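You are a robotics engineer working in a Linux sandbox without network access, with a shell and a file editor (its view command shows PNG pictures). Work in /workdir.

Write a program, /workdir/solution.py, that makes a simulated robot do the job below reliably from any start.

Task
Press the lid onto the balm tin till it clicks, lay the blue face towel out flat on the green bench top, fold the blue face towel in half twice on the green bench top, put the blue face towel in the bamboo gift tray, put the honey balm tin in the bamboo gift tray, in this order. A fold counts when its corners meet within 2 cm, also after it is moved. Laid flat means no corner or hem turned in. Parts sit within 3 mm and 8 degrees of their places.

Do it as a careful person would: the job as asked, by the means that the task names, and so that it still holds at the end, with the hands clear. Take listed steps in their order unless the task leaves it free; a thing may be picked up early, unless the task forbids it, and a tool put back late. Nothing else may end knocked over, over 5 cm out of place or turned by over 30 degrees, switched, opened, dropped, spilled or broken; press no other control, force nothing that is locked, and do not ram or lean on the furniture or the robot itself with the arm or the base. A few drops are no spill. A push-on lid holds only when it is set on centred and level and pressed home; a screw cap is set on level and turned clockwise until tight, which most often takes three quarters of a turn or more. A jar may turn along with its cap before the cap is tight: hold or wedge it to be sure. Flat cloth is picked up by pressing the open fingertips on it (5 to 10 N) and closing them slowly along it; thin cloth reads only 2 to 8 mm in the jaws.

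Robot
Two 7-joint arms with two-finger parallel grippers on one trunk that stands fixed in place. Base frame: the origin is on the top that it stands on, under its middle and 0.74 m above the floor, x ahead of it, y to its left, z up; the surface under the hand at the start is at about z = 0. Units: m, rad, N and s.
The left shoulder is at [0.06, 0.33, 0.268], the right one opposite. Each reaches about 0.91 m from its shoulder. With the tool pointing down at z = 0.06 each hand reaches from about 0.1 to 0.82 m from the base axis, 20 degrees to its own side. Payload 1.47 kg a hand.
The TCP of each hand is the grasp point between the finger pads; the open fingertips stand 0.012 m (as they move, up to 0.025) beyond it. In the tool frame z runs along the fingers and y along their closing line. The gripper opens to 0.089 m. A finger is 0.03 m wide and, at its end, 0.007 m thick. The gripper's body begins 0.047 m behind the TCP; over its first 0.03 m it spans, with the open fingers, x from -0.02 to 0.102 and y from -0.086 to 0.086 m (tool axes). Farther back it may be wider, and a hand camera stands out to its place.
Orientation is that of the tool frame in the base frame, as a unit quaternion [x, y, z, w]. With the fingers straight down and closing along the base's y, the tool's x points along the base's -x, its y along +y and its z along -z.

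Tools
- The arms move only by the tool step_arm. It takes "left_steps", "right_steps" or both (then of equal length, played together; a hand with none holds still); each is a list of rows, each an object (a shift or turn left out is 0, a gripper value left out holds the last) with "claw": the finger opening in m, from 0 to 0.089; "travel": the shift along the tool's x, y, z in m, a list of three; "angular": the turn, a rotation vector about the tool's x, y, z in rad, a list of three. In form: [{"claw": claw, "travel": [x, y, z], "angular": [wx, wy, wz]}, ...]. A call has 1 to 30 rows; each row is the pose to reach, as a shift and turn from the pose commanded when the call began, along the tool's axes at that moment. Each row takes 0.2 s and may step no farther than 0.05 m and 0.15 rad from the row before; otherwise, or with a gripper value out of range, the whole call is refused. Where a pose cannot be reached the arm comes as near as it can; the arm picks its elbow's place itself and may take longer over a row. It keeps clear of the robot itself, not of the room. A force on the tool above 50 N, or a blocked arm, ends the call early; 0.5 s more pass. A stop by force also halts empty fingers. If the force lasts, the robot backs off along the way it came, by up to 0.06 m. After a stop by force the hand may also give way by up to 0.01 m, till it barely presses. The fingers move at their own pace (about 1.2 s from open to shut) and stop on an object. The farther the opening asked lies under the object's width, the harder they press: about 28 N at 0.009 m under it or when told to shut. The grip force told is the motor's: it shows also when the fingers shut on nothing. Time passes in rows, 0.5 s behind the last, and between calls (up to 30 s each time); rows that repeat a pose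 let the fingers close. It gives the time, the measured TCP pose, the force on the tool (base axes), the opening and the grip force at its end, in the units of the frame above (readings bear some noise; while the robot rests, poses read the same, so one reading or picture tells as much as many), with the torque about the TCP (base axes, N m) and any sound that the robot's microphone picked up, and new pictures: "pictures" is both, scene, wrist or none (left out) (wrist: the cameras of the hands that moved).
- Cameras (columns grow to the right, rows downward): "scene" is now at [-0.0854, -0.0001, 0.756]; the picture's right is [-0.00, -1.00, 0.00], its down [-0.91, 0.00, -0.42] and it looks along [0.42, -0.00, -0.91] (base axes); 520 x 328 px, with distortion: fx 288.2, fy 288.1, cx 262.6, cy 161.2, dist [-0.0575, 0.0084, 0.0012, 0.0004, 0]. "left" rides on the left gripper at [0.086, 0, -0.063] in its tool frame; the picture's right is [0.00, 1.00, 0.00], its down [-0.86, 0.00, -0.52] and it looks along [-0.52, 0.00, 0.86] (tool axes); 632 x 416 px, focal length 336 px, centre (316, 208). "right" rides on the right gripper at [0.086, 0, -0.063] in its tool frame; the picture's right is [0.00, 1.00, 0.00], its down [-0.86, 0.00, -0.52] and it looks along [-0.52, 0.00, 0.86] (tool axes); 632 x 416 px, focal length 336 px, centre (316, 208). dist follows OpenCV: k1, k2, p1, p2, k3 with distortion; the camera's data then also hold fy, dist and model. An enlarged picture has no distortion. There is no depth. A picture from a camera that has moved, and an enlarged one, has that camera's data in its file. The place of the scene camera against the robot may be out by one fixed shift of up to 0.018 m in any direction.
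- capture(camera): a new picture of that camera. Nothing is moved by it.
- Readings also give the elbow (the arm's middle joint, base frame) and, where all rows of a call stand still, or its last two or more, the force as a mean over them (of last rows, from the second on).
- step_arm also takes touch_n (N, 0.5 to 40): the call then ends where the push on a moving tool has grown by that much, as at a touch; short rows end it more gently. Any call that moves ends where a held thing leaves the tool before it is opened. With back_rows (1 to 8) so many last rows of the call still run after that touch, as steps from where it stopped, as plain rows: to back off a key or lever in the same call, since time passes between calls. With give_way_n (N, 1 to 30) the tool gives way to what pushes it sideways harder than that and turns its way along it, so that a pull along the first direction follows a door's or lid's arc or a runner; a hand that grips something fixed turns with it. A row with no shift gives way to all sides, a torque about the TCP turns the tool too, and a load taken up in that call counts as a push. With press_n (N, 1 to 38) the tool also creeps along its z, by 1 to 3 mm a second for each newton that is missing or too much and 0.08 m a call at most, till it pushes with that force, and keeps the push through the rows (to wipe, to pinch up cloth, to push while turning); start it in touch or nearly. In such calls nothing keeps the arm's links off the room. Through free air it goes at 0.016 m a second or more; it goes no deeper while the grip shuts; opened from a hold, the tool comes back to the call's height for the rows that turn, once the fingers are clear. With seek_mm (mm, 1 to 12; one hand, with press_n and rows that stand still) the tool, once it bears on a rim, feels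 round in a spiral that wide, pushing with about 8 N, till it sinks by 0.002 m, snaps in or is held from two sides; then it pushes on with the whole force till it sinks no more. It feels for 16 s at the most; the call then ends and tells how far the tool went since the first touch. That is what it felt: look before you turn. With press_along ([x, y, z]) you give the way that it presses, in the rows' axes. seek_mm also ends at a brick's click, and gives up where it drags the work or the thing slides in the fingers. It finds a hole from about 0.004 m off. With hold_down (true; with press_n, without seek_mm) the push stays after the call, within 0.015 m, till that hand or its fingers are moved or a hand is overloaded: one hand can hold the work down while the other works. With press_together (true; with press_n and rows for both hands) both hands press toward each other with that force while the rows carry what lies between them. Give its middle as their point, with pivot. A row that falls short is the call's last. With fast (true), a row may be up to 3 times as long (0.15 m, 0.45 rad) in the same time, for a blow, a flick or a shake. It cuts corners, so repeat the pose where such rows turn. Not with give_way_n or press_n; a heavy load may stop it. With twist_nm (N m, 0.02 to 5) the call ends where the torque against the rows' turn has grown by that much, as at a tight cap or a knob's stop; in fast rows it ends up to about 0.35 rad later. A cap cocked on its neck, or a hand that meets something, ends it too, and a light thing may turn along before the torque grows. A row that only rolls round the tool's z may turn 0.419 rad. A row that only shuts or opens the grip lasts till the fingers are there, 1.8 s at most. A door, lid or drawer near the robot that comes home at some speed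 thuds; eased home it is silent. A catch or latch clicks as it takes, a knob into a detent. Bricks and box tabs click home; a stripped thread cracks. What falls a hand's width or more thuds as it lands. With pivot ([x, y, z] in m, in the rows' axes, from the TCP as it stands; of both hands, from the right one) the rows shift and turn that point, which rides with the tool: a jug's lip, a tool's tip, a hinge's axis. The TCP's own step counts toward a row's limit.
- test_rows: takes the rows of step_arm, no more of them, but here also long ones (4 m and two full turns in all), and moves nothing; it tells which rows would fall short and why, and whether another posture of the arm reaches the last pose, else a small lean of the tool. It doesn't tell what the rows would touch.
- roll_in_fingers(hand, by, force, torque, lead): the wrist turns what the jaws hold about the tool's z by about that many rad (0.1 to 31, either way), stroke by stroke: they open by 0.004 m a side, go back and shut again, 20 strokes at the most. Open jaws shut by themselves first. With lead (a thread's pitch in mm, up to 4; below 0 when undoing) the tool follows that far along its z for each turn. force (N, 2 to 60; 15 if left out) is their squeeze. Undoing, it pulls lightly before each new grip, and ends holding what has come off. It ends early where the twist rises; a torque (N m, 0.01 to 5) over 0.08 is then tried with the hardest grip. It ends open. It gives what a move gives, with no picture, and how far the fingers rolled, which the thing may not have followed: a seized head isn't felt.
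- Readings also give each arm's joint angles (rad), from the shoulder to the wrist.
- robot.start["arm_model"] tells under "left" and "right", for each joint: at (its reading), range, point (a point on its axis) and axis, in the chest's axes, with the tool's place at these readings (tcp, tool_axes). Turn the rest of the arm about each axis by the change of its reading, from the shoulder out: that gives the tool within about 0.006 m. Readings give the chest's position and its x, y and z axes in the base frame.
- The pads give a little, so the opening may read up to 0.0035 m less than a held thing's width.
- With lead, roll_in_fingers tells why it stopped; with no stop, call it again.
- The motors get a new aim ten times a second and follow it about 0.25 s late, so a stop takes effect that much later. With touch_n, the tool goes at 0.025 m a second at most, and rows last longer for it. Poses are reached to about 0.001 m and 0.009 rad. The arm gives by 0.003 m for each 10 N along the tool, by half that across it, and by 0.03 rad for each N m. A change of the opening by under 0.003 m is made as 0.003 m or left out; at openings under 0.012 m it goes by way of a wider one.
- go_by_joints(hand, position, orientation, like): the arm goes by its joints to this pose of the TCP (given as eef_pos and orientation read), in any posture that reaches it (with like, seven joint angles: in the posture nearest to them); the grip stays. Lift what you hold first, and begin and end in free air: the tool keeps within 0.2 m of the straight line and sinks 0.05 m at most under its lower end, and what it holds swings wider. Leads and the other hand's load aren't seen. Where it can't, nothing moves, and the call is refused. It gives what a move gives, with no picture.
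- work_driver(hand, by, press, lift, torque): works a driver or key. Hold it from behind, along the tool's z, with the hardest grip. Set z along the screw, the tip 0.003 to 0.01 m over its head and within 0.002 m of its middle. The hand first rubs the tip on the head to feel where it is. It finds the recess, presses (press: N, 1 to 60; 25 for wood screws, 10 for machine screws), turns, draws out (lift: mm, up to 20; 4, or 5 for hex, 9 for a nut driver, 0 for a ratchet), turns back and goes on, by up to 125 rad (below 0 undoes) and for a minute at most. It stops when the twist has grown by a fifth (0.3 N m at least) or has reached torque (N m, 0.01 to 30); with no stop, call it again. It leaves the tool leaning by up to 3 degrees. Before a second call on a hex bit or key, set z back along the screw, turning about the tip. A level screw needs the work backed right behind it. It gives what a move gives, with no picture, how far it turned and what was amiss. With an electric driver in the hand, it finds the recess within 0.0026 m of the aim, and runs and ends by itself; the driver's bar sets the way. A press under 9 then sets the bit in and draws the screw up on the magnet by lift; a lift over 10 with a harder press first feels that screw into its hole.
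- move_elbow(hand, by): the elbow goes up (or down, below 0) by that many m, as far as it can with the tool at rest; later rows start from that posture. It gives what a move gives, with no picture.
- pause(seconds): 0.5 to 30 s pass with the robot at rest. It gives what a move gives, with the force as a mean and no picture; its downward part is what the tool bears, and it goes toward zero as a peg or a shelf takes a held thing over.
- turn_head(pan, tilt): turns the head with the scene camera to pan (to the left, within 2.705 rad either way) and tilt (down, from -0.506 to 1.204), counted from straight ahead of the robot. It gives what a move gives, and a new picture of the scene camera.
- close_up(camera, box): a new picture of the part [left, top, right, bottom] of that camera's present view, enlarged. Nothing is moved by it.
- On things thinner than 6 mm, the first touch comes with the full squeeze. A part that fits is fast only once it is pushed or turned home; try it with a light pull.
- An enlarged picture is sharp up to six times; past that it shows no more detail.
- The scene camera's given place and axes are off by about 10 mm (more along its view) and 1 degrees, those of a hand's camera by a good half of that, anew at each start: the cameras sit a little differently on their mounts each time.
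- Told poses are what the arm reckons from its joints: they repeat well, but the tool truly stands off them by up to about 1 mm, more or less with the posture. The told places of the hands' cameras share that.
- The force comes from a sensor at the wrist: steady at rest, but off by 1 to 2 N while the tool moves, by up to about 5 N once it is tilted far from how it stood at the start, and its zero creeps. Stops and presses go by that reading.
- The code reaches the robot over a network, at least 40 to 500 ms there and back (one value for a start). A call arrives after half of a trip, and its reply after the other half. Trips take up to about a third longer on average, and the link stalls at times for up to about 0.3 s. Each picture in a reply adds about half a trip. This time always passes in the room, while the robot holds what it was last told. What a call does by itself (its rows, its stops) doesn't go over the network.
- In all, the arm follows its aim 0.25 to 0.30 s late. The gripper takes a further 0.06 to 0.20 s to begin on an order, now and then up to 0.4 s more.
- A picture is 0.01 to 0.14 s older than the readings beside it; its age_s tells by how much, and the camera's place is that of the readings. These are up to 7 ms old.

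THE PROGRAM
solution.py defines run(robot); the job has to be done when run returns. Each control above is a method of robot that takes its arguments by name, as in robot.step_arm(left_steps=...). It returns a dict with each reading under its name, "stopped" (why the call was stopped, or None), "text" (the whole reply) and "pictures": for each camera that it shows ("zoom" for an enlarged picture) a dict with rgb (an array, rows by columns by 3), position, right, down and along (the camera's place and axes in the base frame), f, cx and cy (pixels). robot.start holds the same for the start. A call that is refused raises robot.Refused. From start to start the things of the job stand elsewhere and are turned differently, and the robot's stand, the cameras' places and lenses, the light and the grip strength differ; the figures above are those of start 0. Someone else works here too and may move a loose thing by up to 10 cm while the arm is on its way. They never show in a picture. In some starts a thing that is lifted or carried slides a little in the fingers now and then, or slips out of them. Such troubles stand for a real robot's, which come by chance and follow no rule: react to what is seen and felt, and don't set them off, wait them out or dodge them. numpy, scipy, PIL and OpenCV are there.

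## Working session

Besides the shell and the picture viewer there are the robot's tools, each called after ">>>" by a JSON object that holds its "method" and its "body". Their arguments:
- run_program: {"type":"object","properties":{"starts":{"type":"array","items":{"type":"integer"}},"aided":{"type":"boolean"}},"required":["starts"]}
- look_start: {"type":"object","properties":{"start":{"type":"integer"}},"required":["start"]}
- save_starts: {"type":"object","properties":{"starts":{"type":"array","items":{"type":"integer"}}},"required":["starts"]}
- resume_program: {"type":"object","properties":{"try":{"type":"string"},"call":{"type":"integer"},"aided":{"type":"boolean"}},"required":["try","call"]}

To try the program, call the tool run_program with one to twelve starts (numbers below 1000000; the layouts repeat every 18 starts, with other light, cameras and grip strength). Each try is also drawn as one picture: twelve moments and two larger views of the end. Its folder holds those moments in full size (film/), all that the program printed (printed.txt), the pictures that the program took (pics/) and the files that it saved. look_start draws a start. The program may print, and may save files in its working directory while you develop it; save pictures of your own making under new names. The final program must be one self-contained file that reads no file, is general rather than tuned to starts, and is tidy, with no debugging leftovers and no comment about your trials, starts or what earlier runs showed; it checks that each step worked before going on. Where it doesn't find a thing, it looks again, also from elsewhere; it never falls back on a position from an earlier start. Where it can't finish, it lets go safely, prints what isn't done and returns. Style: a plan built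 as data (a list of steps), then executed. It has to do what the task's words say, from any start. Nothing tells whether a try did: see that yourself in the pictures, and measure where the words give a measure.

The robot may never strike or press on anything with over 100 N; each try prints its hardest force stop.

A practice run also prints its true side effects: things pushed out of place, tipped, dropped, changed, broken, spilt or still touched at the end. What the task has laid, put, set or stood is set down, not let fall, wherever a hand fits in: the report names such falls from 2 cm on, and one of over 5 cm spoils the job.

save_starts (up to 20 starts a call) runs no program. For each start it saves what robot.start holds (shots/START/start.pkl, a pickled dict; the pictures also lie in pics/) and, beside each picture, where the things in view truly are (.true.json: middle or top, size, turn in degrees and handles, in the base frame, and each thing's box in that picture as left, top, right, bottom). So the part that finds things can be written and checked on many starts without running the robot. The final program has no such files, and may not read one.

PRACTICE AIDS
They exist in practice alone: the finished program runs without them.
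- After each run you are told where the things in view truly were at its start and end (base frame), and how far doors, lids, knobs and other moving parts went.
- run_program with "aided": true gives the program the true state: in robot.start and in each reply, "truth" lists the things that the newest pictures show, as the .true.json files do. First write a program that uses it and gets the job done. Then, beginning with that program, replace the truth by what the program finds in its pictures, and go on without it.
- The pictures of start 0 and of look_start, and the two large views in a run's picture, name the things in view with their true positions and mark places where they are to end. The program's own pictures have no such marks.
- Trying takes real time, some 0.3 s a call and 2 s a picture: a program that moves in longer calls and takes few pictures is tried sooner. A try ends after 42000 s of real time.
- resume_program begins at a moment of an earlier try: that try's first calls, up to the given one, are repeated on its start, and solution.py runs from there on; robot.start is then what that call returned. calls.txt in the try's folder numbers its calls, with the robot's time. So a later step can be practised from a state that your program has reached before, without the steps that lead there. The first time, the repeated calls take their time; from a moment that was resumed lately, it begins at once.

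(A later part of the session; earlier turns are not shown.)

```bash
cd /workdir && cat src/a_core.py
```

```text
"""Close the balm tin, flatten and fold the face towel, and pack both into the gift tray."""
import cv2
import numpy as np
from scipy.optimize import least_squares
from scipy.spatial.transform import Rotation

SIDE = {"left": 1.0, "right": -1.0}
BASE = {"left": np.array([0.06, 0.33]), "right": np.array([0.06, -0.33])}
OPEN = 0.089            # widest opening of a gripper
TIP = 0.0245            # nearly shut fingertips beyond the TCP
WRIST = 0.271           # wrist behind those fingertips
SHOULDER_Z = 0.268


class Trouble(Exception):
    """A step did not go as it should."""


# ---------------------------------------------------------------- geometry

def unit(v):
    return np.asarray(v, float) / np.linalg.norm(v)


def way(a):
    return np.array([np.cos(a), np.sin(a)])


def angle(v):
    return float(np.arctan2(v[1], v[0]))


def wrap(a):
    return (a + np.pi) % (2 * np.pi) - np.pi


def across(v):
    return np.array([-v[1], v[0]])


def gap(a, b):
    return float(np.linalg.norm(np.subtract(a[:2], b[:2])))


def pose(xy, z, heading, lean=(0.0, 0.0)):
    """A hand's pose: the place of the shut fingertips, the direction of the camera's side,
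    and the horizontal direction that the fingers point to, times their angle from the plumb."""
    return np.array([xy[0], xy[1], z, heading, lean[0], lean[1]], float)


def axes(p):
    c, s = way(p[3])
    return Rotation.from_rotvec([p[5], -p[4], 0]).as_matrix() @ np.array([[c, s, 0], [s, -c, 0], [0, 0, -1.0]])


def tcp(p):
    return p[:3] - TIP * axes(p)[:, 2]


def raised(p, z):
    return np.r_[p[:2], z, p[3:]]


def backed(p, by):
    return np.r_[p[:3] - by * axes(p)[:, 2], p[3:]]


def shortening(width):
    """How far the fingertips draw back as the jaws open."""
    return TIP + 0.030 - np.sqrt(0.055 ** 2 - (width / 2 - 0.009) ** 2)


def azimuth(hand, xy):
    return angle(np.asarray(xy)[:2] - BASE[hand])


def nearest_heading(hand, xy, heading, prefer=None):
    """The same closing line, turned by half turns into the wrist's range."""
    outward = azimuth(hand, xy)
    options = [a for a in heading + np.pi * np.arange(-3, 4) if abs(a - outward) <= 2.55]
    return min(options, key=lambda a: abs(a - (outward if prefer is None else prefer)))


def overreach(hand, p):
    """How far the wrist would be too near to its shoulder or too far from it."""
    wrist = backed(p, WRIST)
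    out, up = gap(wrist, BASE[hand]), wrist[2] - SHOULDER_Z
    return max(0.0, 0.205 - out, np.hypot(out - 0.076, up) - 0.62)


def in_reach(hand, p, along=None):
    """The pose with the least added lean, radial or along a given line, that the arm reaches."""
    along = way(azimuth(hand, p)) if along is None else along
    options = [p + np.r_[0, 0, 0, 0, along * a] for a in sorted(np.arange(-0.6, 0.61, 0.025), key=abs)]
    return min(options, key=lambda o: round(overreach(hand, o), 3))


# ---------------------------------------------------------------- arms

class Arm:
    """One arm's kinematics, to foresee where its elbow goes."""

    def __init__(self, start, hand):
        model, chest = start["arm_model"][hand], np.array(start["chest position"])
        self.hand = hand
        self.at, self.range = np.array(model["at"]), np.array(model["range"])
        self.points, self.tcp = np.array(model["point"]) + chest, np.array(model["tcp"]) + chest
        self.axes = np.array([unit(a) for a in model["axis"]])
        self.tool = np.array(model["tool_axes"]).T
        self.skews = [np.cross(np.eye(3), a) for a in self.axes]

    def chain(self, q):
        turn, shift, points, lines = np.eye(3), np.zeros(3), np.empty((7, 3)), np.empty((7, 3))
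        for i, (k, point, a) in enumerate(zip(self.skews, self.points, q - self.at)):
            points[i], lines[i] = turn @ point + shift, turn @ self.axes[i]
            turn = turn @ (np.eye(3) + np.sin(a) * k + (1 - np.cos(a)) * k @ k)
            shift = points[i] - turn @ point
        return turn @ self.tcp + shift, turn @ self.tool, points, lines

    def follow(self, q, p, rounds):
        """The joint angles after the least motion towards a pose, and the error left."""
        goal, frame = tcp(p), axes(p)
        for _ in range(rounds):
            place, tool, points, lines = self.chain(q)
            error = np.r_[goal - place, cv2.Rodrigues(frame @ tool.T)[0].ravel()]
            if np.abs(error).max() < 2e-4:
                break
            jacobian = np.vstack([np.cross(lines, place - points).T, lines.T])
            step = jacobian.T @ np.linalg.solve(jacobian @ jacobian.T + 1e-4 * np.eye(6), error)
            q = q + step * min(1, 0.4 / np.abs(step).max())
        return q, np.abs(error).max()

    def posture(self, p, swivel):
        """Joint angles for a pose with the elbow swung inward by about so much."""
        outward, sign = azimuth(self.hand, p), -SIDE[self.hand]
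        seed = [sign * outward - swivel, -0.3, swivel, 2.2, 0.3 * swivel, 1.2, sign * (outward - p[3])]
        return self.follow(np.array(seed), p, 25)

    def strain(self, q, walls):
        """How badly a posture crowds the walls or the joints' limits."""
        _, _, points, lines = self.chain(q)
        out = SIDE[self.hand] * lines[3]
        forearm = points[4] + 0.2 * SIDE[self.hand] * lines[4]
        balls = np.array([points[3] + 0.085 * out, points[3] - 0.02 * out, forearm + 0.07 * out,
                          points[4] + 0.03 * lines[5], points[4] - 0.03 * lines[5]])
        room = min(walls[0] - balls[:, 0].max(), balls[:, 1].min() - walls[1]) - 0.05
        play = np.minimum(q - self.range[:, 0], self.range[:, 1] - q) / [0.3, 0.3, 0.3, 0.06, 0.3, 0.3, 0.5]
        return 4 * max(0.0, 1 - room / 0.05) ** 2 + (np.maximum(0, 1 - play) ** 2).sum()

    def worst_strain(self, q, rows, walls):
        worst = 0.0
        for p in rows:
            q, error = self.follow(q, p, 4)
            worst = max(worst, self.strain(q, walls) + (error > 0.004) * (3 + 50 * error))
        return worst


def rows_along(starts, paths, step):
    """Even rows through the hands' waypoints, as many for one hand as for the other."""
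    rows, last = {hand: [] for hand in paths}, dict(starts)
    for goals in zip(*paths.values()):
        moves = {hand: goal - last[hand] for hand, goal in zip(paths, goals)}
        count = max(1, *(int(np.ceil(max((np.linalg.norm(m[:3]) + TIP * np.linalg.norm(m[4:])) / step,
                                         np.linalg.norm(m[3:]) / 0.135))) for m in moves.values()))
        for hand, move in moves.items():
            rows[hand] += [last[hand] + move * (i + 1) / count for i in range(count)]
            last[hand] = last[hand] + move
    return rows


class Rig:
    """The robot, moved by poses in the base frame."""

    def __init__(self, robot):
        self.robot, self.state = robot, robot.start
        self.arms = {hand: Arm(robot.start, hand) for hand in SIDE}
        self.walls = np.array([0.58, -0.48])    # x ahead and y to the right: taken as near until they are seen

    def call(self, name, **arguments):
        try:
            reply = getattr(self.robot, name)(**arguments)
        except self.robot.Refused as refusal:
            raise Trouble(f"{name} was refused: {refusal}") from refusal
        if "left_eef_pos" in reply:
            self.state = reply
        return reply

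    def width(self, hand):
        return self.state[hand + "_width"]

    def force(self, hand):
        return np.array(self.state[hand + "_wrist_force"])

    def frame(self, hand):
        return np.array(self.state[hand + "_eef_pos"]), Rotation.from_quat(self.state[hand + "_orientation"]).as_matrix()

    def pose(self, hand):
        place, tool = self.frame(hand)
        slant = np.hypot(*tool[:2, 2])
        lean = tool[:2, 2] / max(slant, 1e-9) * np.arctan2(slant, -tool[2, 2])
        heading = angle(Rotation.from_rotvec([-lean[1], lean[0], 0]).apply(tool[:, 0]))
        q = self.state[hand + "_joint angles"]
        wound = -SIDE[hand] * (q[0] + q[2] - q[6])
        tip = place + TIP * tool[:, 2]
        return pose(tip, tip[2], wound + wrap(heading - wound), lean)

    def ease_posture(self, hand, rows):
        """Swings the elbow beforehand if the rows would take it near a wall or a limit."""
        arm, here, q = self.arms[hand], self.pose(hand), np.array(self.state[hand + "_joint angles"])
        strain = arm.worst_strain(q, rows, self.walls)
        if strain < 0.3 or here[2] < 0.06:
            return
        postures = [p for p, error in (arm.posture(here, s) for s in np.arange(-0.8, 1.7, 0.3)) if error < 0.002]
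        costs = [arm.worst_strain(p, [here] + rows, self.walls) + 0.03 * np.abs(p - q).max() for p in postures]
        if costs and min(costs) < strain - 0.2:
            self.call("go_by_joints", hand=hand, position=tcp(here).tolist(), like=postures[np.argmin(costs)].tolist(),
                      orientation=Rotation.from_matrix(axes(here)).as_quat().tolist())

    def move(self, paths, step=0.045, claw=None, rest=0, ahead=None, **options):
        """Leads the hands through their waypoints; `ahead` holds those that are to follow later.
        Tells whether a touch ended the move."""
        paths = {hand: np.atleast_2d(path) for hand, path in paths.items()}
        rows = rows_along({hand: self.pose(hand) for hand in paths}, paths, step)
        for hand in paths:
            later = rows_along({hand: rows[hand][-1]}, {hand: (ahead or {}).get(hand, [])}, 0.045)[hand]
            self.ease_posture(hand, rows[hand] + later)
            rows[hand] += rows[hand][-1:] * rest
        grip = {} if claw is None else {"claw": claw}
        for first in range(0, len(next(iter(rows.values()))), 30):
            steps = {}
            for hand in paths:
                place, tool = self.frame(hand)
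                steps[hand + "_steps"] = [dict(grip, travel=(tool.T @ (tcp(p) - place)).tolist(),
                                               angular=Rotation.from_matrix(tool.T @ axes(p)).as_rotvec().tolist())
                                          for p in rows[hand][first:first + 30]]
            stopped = self.call("step_arm", **steps, **options)["stopped"]
            if stopped and "as much as was asked" in stopped:
                return True
            if stopped:
                raise Trouble(stopped)
        for hand, path in paths.items():
            if np.linalg.norm(self.pose(hand)[:3] - path[-1][:3]) > 0.012:
                raise Trouble(f"the {hand} hand fell short")
        return False

    def arc(self, hand, goal, height):
        """Waypoints up, round the arm's base and down to a pose."""
        here = self.pose(hand)
        top = max(height, min(here[2], goal[2]))
        first, last = raised(here, max(top, here[2])), raised(goal, max(top, goal[2]))
        points = []
        for t in np.linspace(0, 1, 7):
            p = first + t * (last - first)
            bow = (1 - t) * min(gap(first, BASE[hand]), 0.28) + t * min(gap(last, BASE[hand]), 0.28)
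            p[:2] = BASE[hand] + max(gap(p, BASE[hand]), bow) * way(azimuth(hand, p))
            points.append(in_reach(hand, p))
        return points + [goal]

    def travel(self, goals, height=0.12, **options):
        """Takes the hands to their poses through free air."""
        self.move({hand: self.arc(hand, goal, height) for hand, goal in goals.items()}, **options)

    def set_claw(self, hands, *widths, **options):
        return self.call("step_arm", **{hand + "_steps": [{"claw": w} for w in widths] for hand in hands}, **options)
```

```bash
cd /workdir && cat src/b_sight.py
```

```text
# ---------------------------------------------------------------- sight

CELL = 0.003                                # the bench is mapped in cells of this size
GRID = np.stack(np.meshgrid(np.arange(-0.12, 0.9, CELL), np.arange(-1.0, 0.85, CELL), indexing="ij"), -1)
FINGERTIPS = np.array([[-0.0492, 0.0225, 0.101], [0.0492, 0.0225, 0.101]])  # open, in a true hand camera's axes
TRAY_RIM, TRAY_FLOOR = 0.028, 0.005
YELLOW_RADIUS = {"lid": 0.0215, "tin": 0.0235}      # of the lid's label and of the balm


def cell(xy):
    index = np.round((np.asarray(xy)[..., :2] - GRID[0, 0]) / CELL).astype(int)
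    return index[..., 0].clip(0, GRID.shape[0] - 1), index[..., 1].clip(0, GRID.shape[1] - 1)


def opened(mask, size):
    return cv2.morphologyEx(mask.astype(np.uint8), cv2.MORPH_OPEN, np.ones((size, size))) > 0


def grown(mask, size):
    return cv2.dilate(mask.astype(np.uint8), np.ones((size, size))) > 0


def outlines(mask):
    """The outer outlines in a mask, the largest first."""
    found = cv2.findContours(mask.astype(np.uint8), cv2.RETR_EXTERNAL, cv2.CHAIN_APPROX_NONE)[0]
    return [c[:, 0] for c in sorted(found, key=cv2.contourArea, reverse=True)]


def finger_mask(rgb):
    """The black fingers, which enter a hand camera's picture from below."""
    grey = cv2.GaussianBlur(rgb.mean(2, dtype=np.float32), (0, 0), 0.7)
    dark, light = np.percentile(grey[-40:], 6), np.median(grey[:len(grey) * 3 // 4])
    _, labels = cv2.connectedComponents(opened(grey < dark + 0.4 * (light - dark), 5).astype(np.uint8))
    return np.isin(labels, labels[-1]) & (labels > 0)


def find_fingertips(picture):
    """Where a hand camera sees its open fingertips, from the picture's centre and over the focal length."""
    rows, columns = np.nonzero(opened(finger_mask(picture["rgb"]), 9))
    seen = []
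    for half in (columns < picture["cx"], columns >= picture["cx"]):
        if half.sum() < 2000:
            return None
        end = half & (rows < rows[half].min() + 4)
        seen.append([columns[end].mean() - picture["cx"], rows[end].mean() - 1.5 - picture["cy"]])
    seen = np.array(seen) / picture["f"]
    return seen if abs(seen[0, 1] - seen[1, 1]) < 0.025 and 0.65 < seen[1, 0] - seen[0, 0] < 1.45 else None


def mount_error(fingertips):
    """The likeliest shift and turn of a hand camera on its mount."""
    def misfit(error):
        points = Rotation.from_rotvec(-error[3:]).apply(FINGERTIPS - error[:3])
        return np.r_[(points[:, :2] / points[:, 2:] - fingertips).ravel() / 0.0015,
                     error / [0.004, 0.004, 0.008, 0.006, 0.006, 0.006]]

    return least_squares(misfit, np.zeros(6)).x


def commonest(colours, guess):
    for _ in range(6):
        near = colours[np.linalg.norm(colours - guess, axis=1) < 0.07]
        guess = near.mean(0) if len(near) > 200 else guess
    return guess


class View:
    """A hand camera's picture with its corrected place, and its colours as against the bench's."""

    def __init__(self, picture, mount, tint):
        told = np.array([picture["right"], picture["down"], picture["along"]]).T
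        self.place = picture["position"] + told @ mount[:3]
        self.axes = told @ Rotation.from_rotvec(mount[3:]).as_matrix()
        self.focal, self.centre = picture["f"], np.array([picture["cx"], picture["cy"]])
        logs = np.log(cv2.GaussianBlur(picture["rgb"].astype(np.float32), (0, 0), 1.0) + 6)
        self.light, chroma = logs.mean(2), logs[..., [0, 2]] - logs[..., 1:2]
        self.known = ~grown(finger_mask(picture["rgb"]), 7)
        if tint is None:
            near = np.stack([self.from_above(chroma[..., i]) for i in (0, 1)], -1)[
                self.from_above(self.known) & (GRID[..., 0] < 0.55) & (np.abs(GRID[..., 1]) < 0.45)]
            tint = commonest(near, np.median(near, axis=0))
        self.tint = tint
        self.red, self.blue = np.moveaxis(chroma - tint, -1, 0).astype(np.float32)
        self.greenish = (np.hypot(self.red, self.blue) < 0.11) & self.known
        self.edges = np.hypot(*np.gradient(cv2.GaussianBlur(logs[..., 0], (0, 0), 1.0)))

    def bare(self):
        """The cells that show bare bench: wide stretches of its colour without an edge."""
        _, labels = cv2.connectedComponents(opened(self.greenish & (self.edges < 0.02), 3).astype(np.uint8), connectivity=4)
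        labels = cv2.remap(labels.astype(np.float32), self.pixels(GRID, 0.0).clip(-9, 9999), None, cv2.INTER_NEAREST).astype(int)
        areas = np.bincount(labels.ravel()) * CELL ** 2
        return (labels > 0) & (areas[labels] > 0.017)

    def rays(self, pixels):
        return np.c_[(np.atleast_2d(pixels) - self.centre) / self.focal, np.ones(len(np.atleast_2d(pixels)))] @ self.axes.T

    def ground(self, pixels, z):
        rays = self.rays(pixels)
        return self.place[:2] + rays[:, :2] * (z - self.place[2]) / rays[:, 2:]

    def pixels(self, xy, z):
        seen = (np.concatenate([xy, np.full(xy.shape[:-1] + (1,), z)], -1) - self.place) @ self.axes
        return (self.centre + self.focal * seen[..., :2] / np.maximum(seen[..., 2:], 1e-3)).astype(np.float32)

    def from_above(self, layer, z=0.0, points=GRID):
        """A layer of the picture sampled at an array of points on a level plane."""
        sample = cv2.remap(layer.astype(np.float32), self.pixels(points, z).clip(-9, 9999), None, cv2.INTER_LINEAR)
        return sample > 0.5 if layer.dtype == bool else sample

    def cut_off(self, outline):
        """Which points of an outline lie at the picture's border or at the fingers."""
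        rim = grown(~np.pad(self.known, 1), 7)[1:-1, 1:-1]
        return rim[outline[:, 1], outline[:, 0]]


def find_walls(view):
    """Where the bench ends ahead and to the right."""
    votes = 2.0 * view.from_above(view.greenish) - view.from_above(view.known & (view.blue - view.red < 0.3))
    votes = votes * (GRID[..., 0] > 0.1) * (GRID[..., 1] < 0.0)
    within = np.cumsum(np.cumsum(votes, 0)[:, ::-1], 1)[:, ::-1]
    corner = GRID[np.unravel_index(within.argmax(), within.shape)]
    return corner if corner[0] > 0.45 and corner[1] < -0.4 else None


def find_tray(view):
    """The tray's middle, the direction of its length (to the left), its size and whether all of it was in view."""
    for outline in outlines(opened((view.red - view.blue > 0.3) & (view.blue < -0.12) & view.known, 3))[:1]:
        middle, size, turn = cv2.minAreaRect(view.ground(outline, TRAY_RIM).astype(np.float32))
        length = way(np.radians(turn) + (size[1] > size[0]) * np.pi / 2)
        if min(size) > 0.08:
            return {"middle": np.array(middle), "length": length * np.sign(length[1]), "size": np.sort(size),
                    "whole": not view.cut_off(outline).any()}
    return None


def fit_disc(view, outline, radius):
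    """The middle in space of a round face of known radius, its slope and the outline's misfit."""
    rays = view.rays(outline)

    def misfit(disc):
        normal = np.r_[-disc[3:], 1]
        points = view.place + rays * ((disc[:3] - view.place) @ normal / (rays @ normal))[:, None]
        return np.r_[np.linalg.norm(points - disc[:3], axis=1) - radius, 0.008 * disc[3:]] / 0.0005

    fit = least_squares(misfit, np.r_[view.ground(outline, 0.02).mean(0), 0.02, 0, 0], loss="soft_l1")
    return fit.x[:3], fit.x[3:], 0.0005 * np.sqrt(np.mean(fit.fun ** 2))


def find_discs(view):
    """The yellow faces in view: the lid's label, which bears print, and the balm in the open tin."""
    found = {}
    for level in (-0.04, 0.0, 0.04, 0.08, 0.14, 0.22, 0.32, 0.45):
        for outline in outlines(opened((view.blue < -level) & view.known, 3)):
            extent = np.sort(cv2.minAreaRect(view.ground(outline, 0.02).astype(np.float32))[1])
            if not 0.025 < extent[0] <= extent[1] < 0.07 or len(outline) < 50 or view.cut_off(outline).mean() > 0.1:
                continue
            hull = np.zeros(view.light.shape, np.uint8)
            cv2.fillConvexPoly(hull, cv2.convexHull(outline), 1)
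            depth = cv2.distanceTransform(hull, cv2.DIST_L2, 3)
            face = depth > 0.35 * depth.max()
            strokes = cv2.morphologyEx(np.where(hull, view.light, view.light[face].min()).astype(np.float32),
                                       cv2.MORPH_BLACKHAT, np.ones((int(0.3 * depth.max()) * 2 + 1,) * 2))
            print_depth = np.percentile(strokes[face], 90)
            kind = "lid" if print_depth > 0.06 else "tin"
            rim = outlines(hull)[0]
            place, slope, error = fit_disc(view, rim, YELLOW_RADIUS[kind])
            doubt = abs(level + np.log(0.58 + 0.5 * np.exp(np.median(view.blue[face]))))   # 0: half way to the rim's colour
            if error < 0.001 and -0.005 < place[2] < 0.055 and doubt < found.get(kind, {"doubt": 1})["doubt"]:
                found[kind] = {"place": place, "slope": slope, "doubt": doubt, "dbg": (print_depth, error, level, -np.median(view.blue[face]))}
    return found
```

```bash
cd /workdir && cat src/d_work.py src/e_tin.py
```

```text
# ---------------------------------------------------------------- the work place

PARKED = {"left": pose((0.36, 0.46), 0.25, 0.4), "right": pose((0.36, -0.30), 0.30, 0.1)}


def looking_down(hand, xy, height, heading=0.0):
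    """The pose that holds a hand's camera plumb over a point, with the fingers out of its way."""
    p = pose(xy, height, heading, 0.35 * way(heading))
    p[:3] -= axes(p) @ [0.086, 0, -0.063 - TIP]
    return p


class Bench:
    """What the hands' cameras have shown of the work place."""

    def __init__(self, rig):
        self.rig = rig
        self.fingertips = {hand: [] for hand in SIDE}
        self.tints = dict.fromkeys(SIDE)
        self.bare = np.zeros(GRID.shape[:2], bool)
        self.discs = {}
        self.tray = None

    def look(self, hand):
        picture = self.rig.call("capture", camera=hand)["pictures"][hand]
        seen = find_fingertips(picture) if self.rig.width(hand) > OPEN - 0.001 else None
        if seen is not None:
            self.fingertips[hand].append(seen)
        if not self.fingertips[hand]:
            raise Trouble(f"the {hand} camera doesn't show its fingertips")
        view = View(picture, mount_error(np.median(self.fingertips[hand], axis=0)), self.tints[hand])
        self.tints[hand] = view.tint
        known = view.from_above(view.known)
        self.bare[known] = view.bare()[known]
        return view

    def look_from(self, hand, p):
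        self.rig.travel({hand: p}, claw=OPEN, rest=1)
        return self.look(hand)

    def park(self, *hands):
        self.rig.travel({hand: PARKED[hand] for hand in hands}, claw=OPEN)

    def find_walls(self):
        for xy, heading in (((0.33, -0.25), 2.4), ((0.36, -0.28), 2.1), ((0.38, -0.18), 2.6)):
            walls = find_walls(self.look_from("right", pose(xy, 0.31, heading)))
            if walls is not None:
                self.rig.walls = walls
                return self.park("right")
        raise Trouble("the bench's edges are not in sight")

    def find_tray(self):
        x = self.rig.walls[0] - 0.24
        places = [(x, 0.3), (x, 0.1), (x, 0.5), (x - 0.1, 0.3)] if self.tray is None else [self.tray["middle"], (x, 0.3)]
        for _ in range(6):
            tray = find_tray(self.look_from("left", looking_down("left", places.pop(0), 0.46)))
            if tray and tray["whole"]:
                self.tray = tray
                return tray
            places = ([tray["middle"]] if tray else []) + places + [(x, 0.2), (x, 0.4)]
        raise Trouble("the tray is not in sight")

    def find_disc(self, kind):
        """Looks round the left arm's base till the lid or the tin shows; gives its rough place."""
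        sweep = [(-0.1, 0.33), (-1.1, 0.27), (0.9, 0.31), (-0.7, 0.48), (0.3, 0.45), (1.8, 0.28), (-0.55, 0.25), (0.4, 0.25)]
        while kind not in self.discs and sweep:
            outward, distance = sweep.pop(0)
            view = self.look_from("left", pose(BASE["left"] + distance * way(outward), 0.2, outward))
            self.discs.update({name: disc["place"] for name, disc in find_discs(view).items()})
        if kind not in self.discs:
            raise Trouble(f"the {kind} is not in sight")
        return self.discs[kind]

    def free_spot(self, clearance, cost):
        """The bare spot in the left hand's reach where a cost, given on the grid, is least."""
        bare = ~opened(~self.bare, 3)
        room = CELL * cv2.distanceTransform(bare.astype(np.uint8), cv2.DIST_L2, 5)
        fit = ((room > clearance) & (away(BASE["left"]) > 0.14) & (away(BASE["left"]) < 0.6) & (away((0, 0)) > 0.2)
               & (GRID[..., 0] < self.rig.walls[0] - 0.17) & (GRID[..., 0] > 0.02) & (GRID[..., 1] > -0.16))
        if not fit.any():
            raise Trouble("no free spot is in sight")
        return GRID[fit][cost[fit].argmin()]


def away(xy):
    return np.linalg.norm(GRID - np.asarray(xy)[:2], axis=-1)


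def beyond(value, limit):
    return np.maximum(0, value - limit)


# ---------------------------------------------------------------- the tin and its lid

DISC_WIDTH = 0.054
GRIP_DEPTH = {"lid": 0.0105, "tin": 0.019}      # of the fingertips under the top
TIN_TOP, CLOSED_TOP = 0.026, 0.028
CARRY = 0.035                                   # how far a carried thing is lifted


def disc_grip(place, z, heading, lean):
    """The pose for a round thing, leaning back about the closing line, with the fingers' lowest edge at z."""
    xy = np.asarray(place)[:2] - 0.025 * lean * way(heading)
    return pose(xy, z + 0.015 * np.sin(lean) - shortening(DISC_WIDTH), heading, -lean * way(heading))


def least_lean(place, heading):
    return next((a for a in np.arange(0, 0.46, 0.025) if overreach("left", disc_grip(place, 0, heading, a)) == 0), None)


class Tin:
    """The left hand's work on the tin. Once it is shut, it is known by its lid."""

    def __init__(self, rig, bench):
        self.rig, self.bench = rig, bench
        self.spot = None
        self.clicked = False

    def choose_grip(self, kind, place, slope, lean):
        """The heading and lean that keep the fingers clear of other things and across the thing's slope."""
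        options = []
        for turn in np.arange(-1.5, 1.51, 0.15):
            heading = azimuth("left", place) + turn
            needed = least_lean(place, heading)
            line = across(way(heading))
            if needed is None or gap(place, BASE["left"]) - 0.086 * abs(np.sin(turn)) < 0.1:
                continue
            fingers = np.array([[place[:2] + side * out * line + along * way(heading)
                                 for out in (0.036, 0.041, 0.046) for along in (-0.015, 0, 0.015)] for side in (-1, 1)])
            cost = ((~self.bench.bare[cell(fingers)]).mean(1) ** 2).sum() + 6 * abs(slope @ line) + needed + 0.1 * abs(turn)
            for name, other in self.bench.discs.items():
                cost += 200 * (name != kind) * beyond(0.036, np.linalg.norm(fingers - other[:2], axis=-1).min())
            options.append((cost, heading, max(needed, lean)))
        if not options:
            raise Trouble(f"the {kind} is out of reach")
        return min(options)[1:]

    def sight(self, kind, lean=0.0):
        """Hovers over the lid or tin, which may have been moved, till it lies right under the fingers."""
        for _ in range(5):
            place = self.bench.find_disc(kind)
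            heading, slant = self.choose_grip(kind, place, np.zeros(2), lean)
            seen = find_discs(self.bench.look_from("left", backed(disc_grip(place, place[2], heading, slant), 0.09)))
            del self.bench.discs[kind]
            self.bench.discs.update({name: disc["place"] for name, disc in seen.items()})
            if kind in seen and gap(seen[kind]["place"], place) < 0.025:
                return seen[kind]
        raise Trouble(f"the {kind} is not where it showed")

    def squeeze(self):
        self.rig.set_claw(["left"], 0.03)
        self.check_hold()

    def check_hold(self):
        if not 0.046 < self.rig.width("left") < 0.06:
            raise Trouble("the left hand holds neither tin nor lid")

    def pick(self, kind, depth, lean=0.0):
        """Takes the lid or tin; gives the lean of the grip."""
        disc = self.sight(kind, lean)
        place = disc["place"]
        heading, lean = self.choose_grip(kind, place, disc["slope"], lean)
        grip = disc_grip(place, max(0.0015, place[2] - depth), heading, lean)
        self.rig.move({"left": [backed(grip, 0.07), backed(grip, depth + 0.008)]}, claw=0.074)
        if self.rig.move({"left": grip}, step=0.004, touch_n=3):
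            short = self.rig.pose("left")[2] - grip[2]
            if short > depth - 0.006:
                raise Trouble(f"a finger came down on the {kind}")
            self.rig.move({"left": raised(grip, grip[2] + short + 0.0045)})
        self.squeeze()
        return lean

    def set_down(self, over, drop, press=None):
        """Carries the held thing to a pose above its place, lowers it till it bears, and lets go."""
        self.rig.travel({"left": over}, height=max(over[2], self.rig.pose("left")[2] + CARRY))
        self.check_hold()
        if not self.rig.move({"left": raised(over, over[2] - drop)}, step=0.0025, touch_n=2):
            raise Trouble("nothing bore the thing that was set down")
        self.check_hold()
        if press:
            self.rig.call("step_arm", left_steps=[{}] * 4, press_n=press)
        self.rig.set_claw(["left"], 0.08)

    def move_to(self, kind, depth, spot, heading, floor=0.0):
        """Stands the lid or tin on a spot."""
        lean = self.pick(kind, depth, least_lean(spot, heading))
        held = self.rig.pose("left")
        top = self.bench.discs.pop(kind)[2]
        over = disc_grip(spot, 0, heading, lean)
        body = GRIP_DEPTH["lid"] + 0.0015 if depth == GRIP_DEPTH["lid"] else TIN_TOP
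        self.set_down(raised(over, held[2] - top + body + floor + 0.012), 0.024)
        self.bench.discs[kind] = np.r_[spot, body + floor]

    def centre(self, spot, z, heading):
        """Squeezes a thing from two sides, which centres it under the hand; ends holding it."""
        self.rig.move({"left": disc_grip(spot, z, heading + np.pi / 4, 0)})
        self.squeeze()
        self.rig.set_claw(["left"], 0.08)
        self.rig.move({"left": disc_grip(spot, z, heading - np.pi / 4, 0)})
        self.squeeze()

    def work_spot(self, kind, *others):
        place = self.bench.find_disc(kind)
        cost = away(place) + 20 * beyond(0.28, away(BASE["left"]))
        for other in others:
            cost = cost + 20 * beyond(0.115, away(other))
        return self.bench.free_spot(0.06, cost)

    def stand(self):
        """Stands the open tin level on a known spot of the bench."""
        self.spot, self.clicked = None, False
        spot = self.work_spot("tin", self.bench.find_disc("lid"))
        heading = azimuth("left", spot)
        self.move_to("tin", GRIP_DEPTH["tin"], spot, heading)
        self.centre(spot, 0.008, heading)
        self.rig.set_claw(["left"], 0.08)
        self.spot = spot

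    def stands(self):
        if self.spot is None:
            return False
        tin = self.sight("tin")
        return gap(tin["place"], self.spot) < 0.006 and tin["place"][2] < TIN_TOP + 0.008

    def cover(self):
        """Sets the lid on the tin, centred and level."""
        spot, heading = self.work_spot("lid", self.spot), azimuth("left", self.spot)
        self.move_to("lid", GRIP_DEPTH["lid"], spot, heading)
        self.centre(spot, 0.002, heading)
        del self.bench.discs["lid"]
        self.set_down(disc_grip(self.spot, TIN_TOP + 0.008, heading - np.pi / 4, 0), 0.022, press=5)
        self.bench.discs["lid"] = np.r_[self.spot, CLOSED_TOP]

    def covered(self):
        lid = self.sight("lid")
        return (gap(lid["place"], self.spot) < 0.007 and abs(lid["place"][2] - CLOSED_TOP - 0.001) < 0.006
                and np.linalg.norm(lid["slope"]) < 0.1)

    def press(self):
        """Pushes on the lid's middle with the shut fingertips, harder and harder, till it clicks."""
        place = self.sight("lid")["place"]
        over = pose(place, CLOSED_TOP + 0.012, self.rig.pose("left")[3])
        self.rig.move({"left": raised(over, 0.07)}, claw=0.0, rest=5)
        self.rig.move({"left": over})
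        self.rig.move({"left": raised(over, CLOSED_TOP - 0.004)}, step=0.0025, touch_n=3)
        for force in (12, 22, 31, 38):
            heard = self.rig.call("step_arm", left_steps=[{}] * 7, press_n=force).get("heard", "")
            if "snap" in heard or "click" in heard:
                self.clicked = True
                break
        self.rig.move({"left": raised(over, 0.07)})
```

```bash
cd /workdir && cat dev/log.py dev/data.py dev/build.sh dev/tile.py; sed -n '/^def run/,$p' solution.py; ls runs
```

```text
# ================= development only =================
import time as _time, pickle as _pickle, json as _json
np.set_printoptions(precision=3, suppress=True, linewidth=200)
_MODEL = {'arm_model': {'left': {'at': [1.34617, -0.38781, -1.11195, 2.07921, -0.36442, 1.26065, -2.75937], 'range': [[-3.05433, 3.05433], [-2.02458, 2.05949], [-3.05433, 3.05433], [-0.05236, 3.15905], [-3.05433, 3.05433], [-1.65806, 3.10669], [-3.05433, 3.05433]], 'point': [[0.06, 0.33, 0.0], [0.06, 0.33, 0.0], [0.0353, 0.438, 0.2713], [0.086, 0.4275, 0.2801], [0.4196, 0.3236, 0.2448], [0.4196, 0.3236, 0.2448], [0.4902, 0.2954, 0.1479]], 'axis': [[0.0, 0.0, -1.0], [0.9749, 0.2228, 0.0], [0.0842, -0.3686, -0.9258], [0.2469, 0.9078, -0.339], [-0.8843, 0.3542, 0.3043], [0.372, 0.9282, 0.0006], [-0.0012, -0.0002, 1.0]], 'slides': [False, False, False, False, False, False, False], 'tcp': [0.4904, 0.2954, -0.0019], 'tool_axes': [[-1.0, -0.001, -0.0012], [-0.001, 1.0, 0.0002], [0.0012, 0.0002, -1.0]]}, 'right': {'at': [0.90809, -0.39985, -0.27943, 2.18306, -0.1103, 1.34495, -2.46702], 'range': [[-3.05433, 3.05433], [-2.02458, 2.05949], [-3.05433, 3.05433], [-0.05236, 3.15905], [-3.05433, 3.05433], [-1.65806, 3.10669], [-3.05433, 3.05433]], 'point': [[0.06, -0.33, 0.0], [0.06, -0.33, 0.0],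 [-0.0102, -0.4199, 0.2699], [0.0298, -0.3922, 0.2896], [0.3094, -0.1797, 0.2882], [0.3094, -0.1797, 0.2882], [0.3688, -0.1321, 0.1913]], 'axis': [[0.0, 0.0, 1.0], [-0.7884, 0.6152, 0.0], [-0.2395, -0.3069, 0.9211], [-0.6014, 0.7917, 0.1074], [0.7614, 0.6087, -0.2231], [-0.6244, 0.7811, 0.0002], [0.0005, 0.0006, -1.0]], 'slides': [False, False, False, False, False, False, False], 'tcp': [0.3689, -0.1321, 0.0415], 'tool_axes': [[-1.0, 0.0002, -0.0005], [0.0002, 1.0, 0.0006], [0.0005, 0.0006, -1.0]]}}, 'chest position': [-0.0001, -0.0, 0.2678]}
class Logged:
    def __init__(self, robot):
        self._r, self.Refused, self.n, self.t0, self.quiet = robot, robot.Refused, 0, _time.time(), False
        self.start = dict(robot.start)
        if "arm_model" not in self.start: self.start["arm_model"] = _MODEL["arm_model"]
        self.truths = {}
        self._note(self.start)
        self.last = self.start
    def _note(self, out):
        for t in out.get("truth", []): self.truths[t["name"]] = t
    def __getattr__(self, name):
        def f(**kw):
            out = getattr(self._r, name)(**kw)
            self.n += 1; self._note(out)
            if "left_eef_pos" in out: self.last = out
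            notes = [l[:200] for l in out["text"].split("\n") if not l.startswith(("left_","right_","chest","head","clock","stopped in","picture")) and "joints allow" not in l and "times; it has" not in l]
            st = out.get("stopped") or ""
            notes = [n for n in notes if n != "taken" and not n.startswith("stops so far")]
            if notes or (st and "as much as was asked" not in st) or name == "go_by_joints": print(f"   [{self.n}] {name}", st[:120], notes)
            if out.get("pictures") and out.get("truth"):
                with open("truth.jsonl", "a") as g: g.write(_json.dumps({"n": self.n, "cams": {k: np.asarray(p["position"]).tolist() for k, p in out["pictures"].items()}, "state": {k: v for k, v in out.items() if k.startswith(("left_","right_","clock"))}, "truth": out["truth"]}) + "\n")
            return out
        return f
    def show(self, tag, rig, *hands, things=()):
        o = self.last
        s = f"[{self.n}] t={o['clock']} real={_time.time()-self.t0:.0f} {tag}"
        for h in hands: s += f" | {h[0]} {np.round(rig.pose(h),4)} F{o[h+'_wrist_force']} w={o[h+'_width']} g={o[h+'_gripper_force']}"
        for n in things:
            t = self.truths.get(n)
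            if t and n == "blue face towel": s += f"\n      own {t['own_corners']} open {t['lies_open']} top {t['top_z']}"
            elif t: s += f"\n      {n} {t['centre']} tilt {t.get('tilt')}"
        print(s)
import json,glob,os,sys,numpy as np,cv2
def load_src(*names):
    ns={}
    exec("".join(open(f).read() for f in sorted(glob.glob('/workdir/src/*.py'))),ns); return ns
def pic(f):
    d=json.load(open(f[:-4]+'.json')); d={k:(np.array(v) if isinstance(v,list) else v) for k,v in d.items()}
    d['rgb']=np.ascontiguousarray(cv2.imread(f)[...,::-1]); return d
def run_pics(run):
    """yields (file, hand, picture, truth dict, state)"""
    T=[json.loads(l) for l in open(run+'/truth.jsonl')] if os.path.exists(run+'/truth.jsonl') else []
    i=0; known={}
    for f in sorted(glob.glob(run+'/pics/*.png'),key=lambda f:int(os.path.basename(f).split('_')[0])):
        h=f[:-4].split('_')[-1]
        if not os.path.exists(f[:-4]+'.json'): continue
        p=pic(f); st=None
        for j in range(i,len(T)):
            if h in T[j]['cams'] and np.abs(np.array(T[j]['cams'][h])-p['position']).max()<1e-6:
                for k in range(i,j+1):
                    for t in T[k]['truth']: known[t['name']]=t
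                st=T[j]; i=j+(len(T[j]['cams'])==1); break
        yield f,h,p,dict(known),st
def views(run, ns):
    """yields (file, hand, picture, view, truth, state), calibrated as the program would be in the end"""
    P=[x for x in run_pics(run) if x[1] in ('left','right')]
    tips={h:[] for h in ('left','right')}
    for f,h,p,T,st in P:
        if st is None or st['state'].get(h+'_width',0.089)>0.088:
            s=ns['find_fingertips'](p)
            if s is not None: tips[h].append(s)
    tints={}
    for f,h,p,T,st in P:
        if os.path.basename(f).startswith('000') or not tips[h]: continue
        v=ns['View'](p,ns['mount_error'](np.median(tips[h],axis=0)),tints.get(h)); v.first=h not in tints; tints[h]=v.tint; v.tips=np.array(tips[h])
        yield f,h,p,v,T,st
#!/bin/bash
# usage: dev/build.sh <<EOF def run... ; builds an experiment
cat /workdir/src/[a-y]_*.py /workdir/dev/log.py - > /workdir/solution.py
python3 -m py_compile /workdir/solution.py
#!/usr/bin/env python3
"""tile.py out cols files..."""
import sys, cv2, numpy as np, os
out, cols = sys.argv[1], int(sys.argv[2])
W = int(os.environ.get("W", 632)); H = int(W * 416 / 632)
ims = []
for f in sys.argv[3:]:
    im = cv2.imread(f)
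    s = min(W / im.shape[1], H / im.shape[0])
    im = cv2.resize(im, None, fx=s, fy=s, interpolation=cv2.INTER_AREA if s < 1 else cv2.INTER_CUBIC)
    c = np.zeros((H, W, 3), np.uint8); c[:im.shape[0], :im.shape[1]] = im[:H, :W]
    parts = f.split("/")
    cv2.putText(c, (parts[1][:16] + " " if len(parts) > 2 else "") + os.path.basename(f)[:-4], (4, 14), 0, 0.45, (0, 0, 255), 1)
    ims.append(c)
while len(ims) % cols: ims.append(np.zeros((H, W, 3), np.uint8))
cv2.imwrite(out, np.vstack([np.hstack(ims[i:i + cols]) for i in range(0, len(ims), cols)]))
def run(robot):
    L = Logged(robot); r = Rig(L); b = Bench(r); t = Tin(r, b)
    def S(tag): L.show(tag, r, "left", things=[TIN, LID])
    b.find_walls(); print("walls", r.walls); print(b.find_tray())
    t.stand(); S(f"stood {t.spot}"); print(t.stands(), b.discs)
    t.cover(); S("covered"); print(t.covered(), b.discs)
    t.press(); S(f"pressed {t.clicked}")
    print(t.sight("lid"))
002_start0
003_start0
004_start1
005_start1
006_start6
007_start1
007_start7
008_start1
009_start7
010_start7
011_start7
012_start7
013_start7
014_start7
015_start7
016_start7
017_start7
018_start7
019_start11
020_start11
021_start22
021_start24
021_start26
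```

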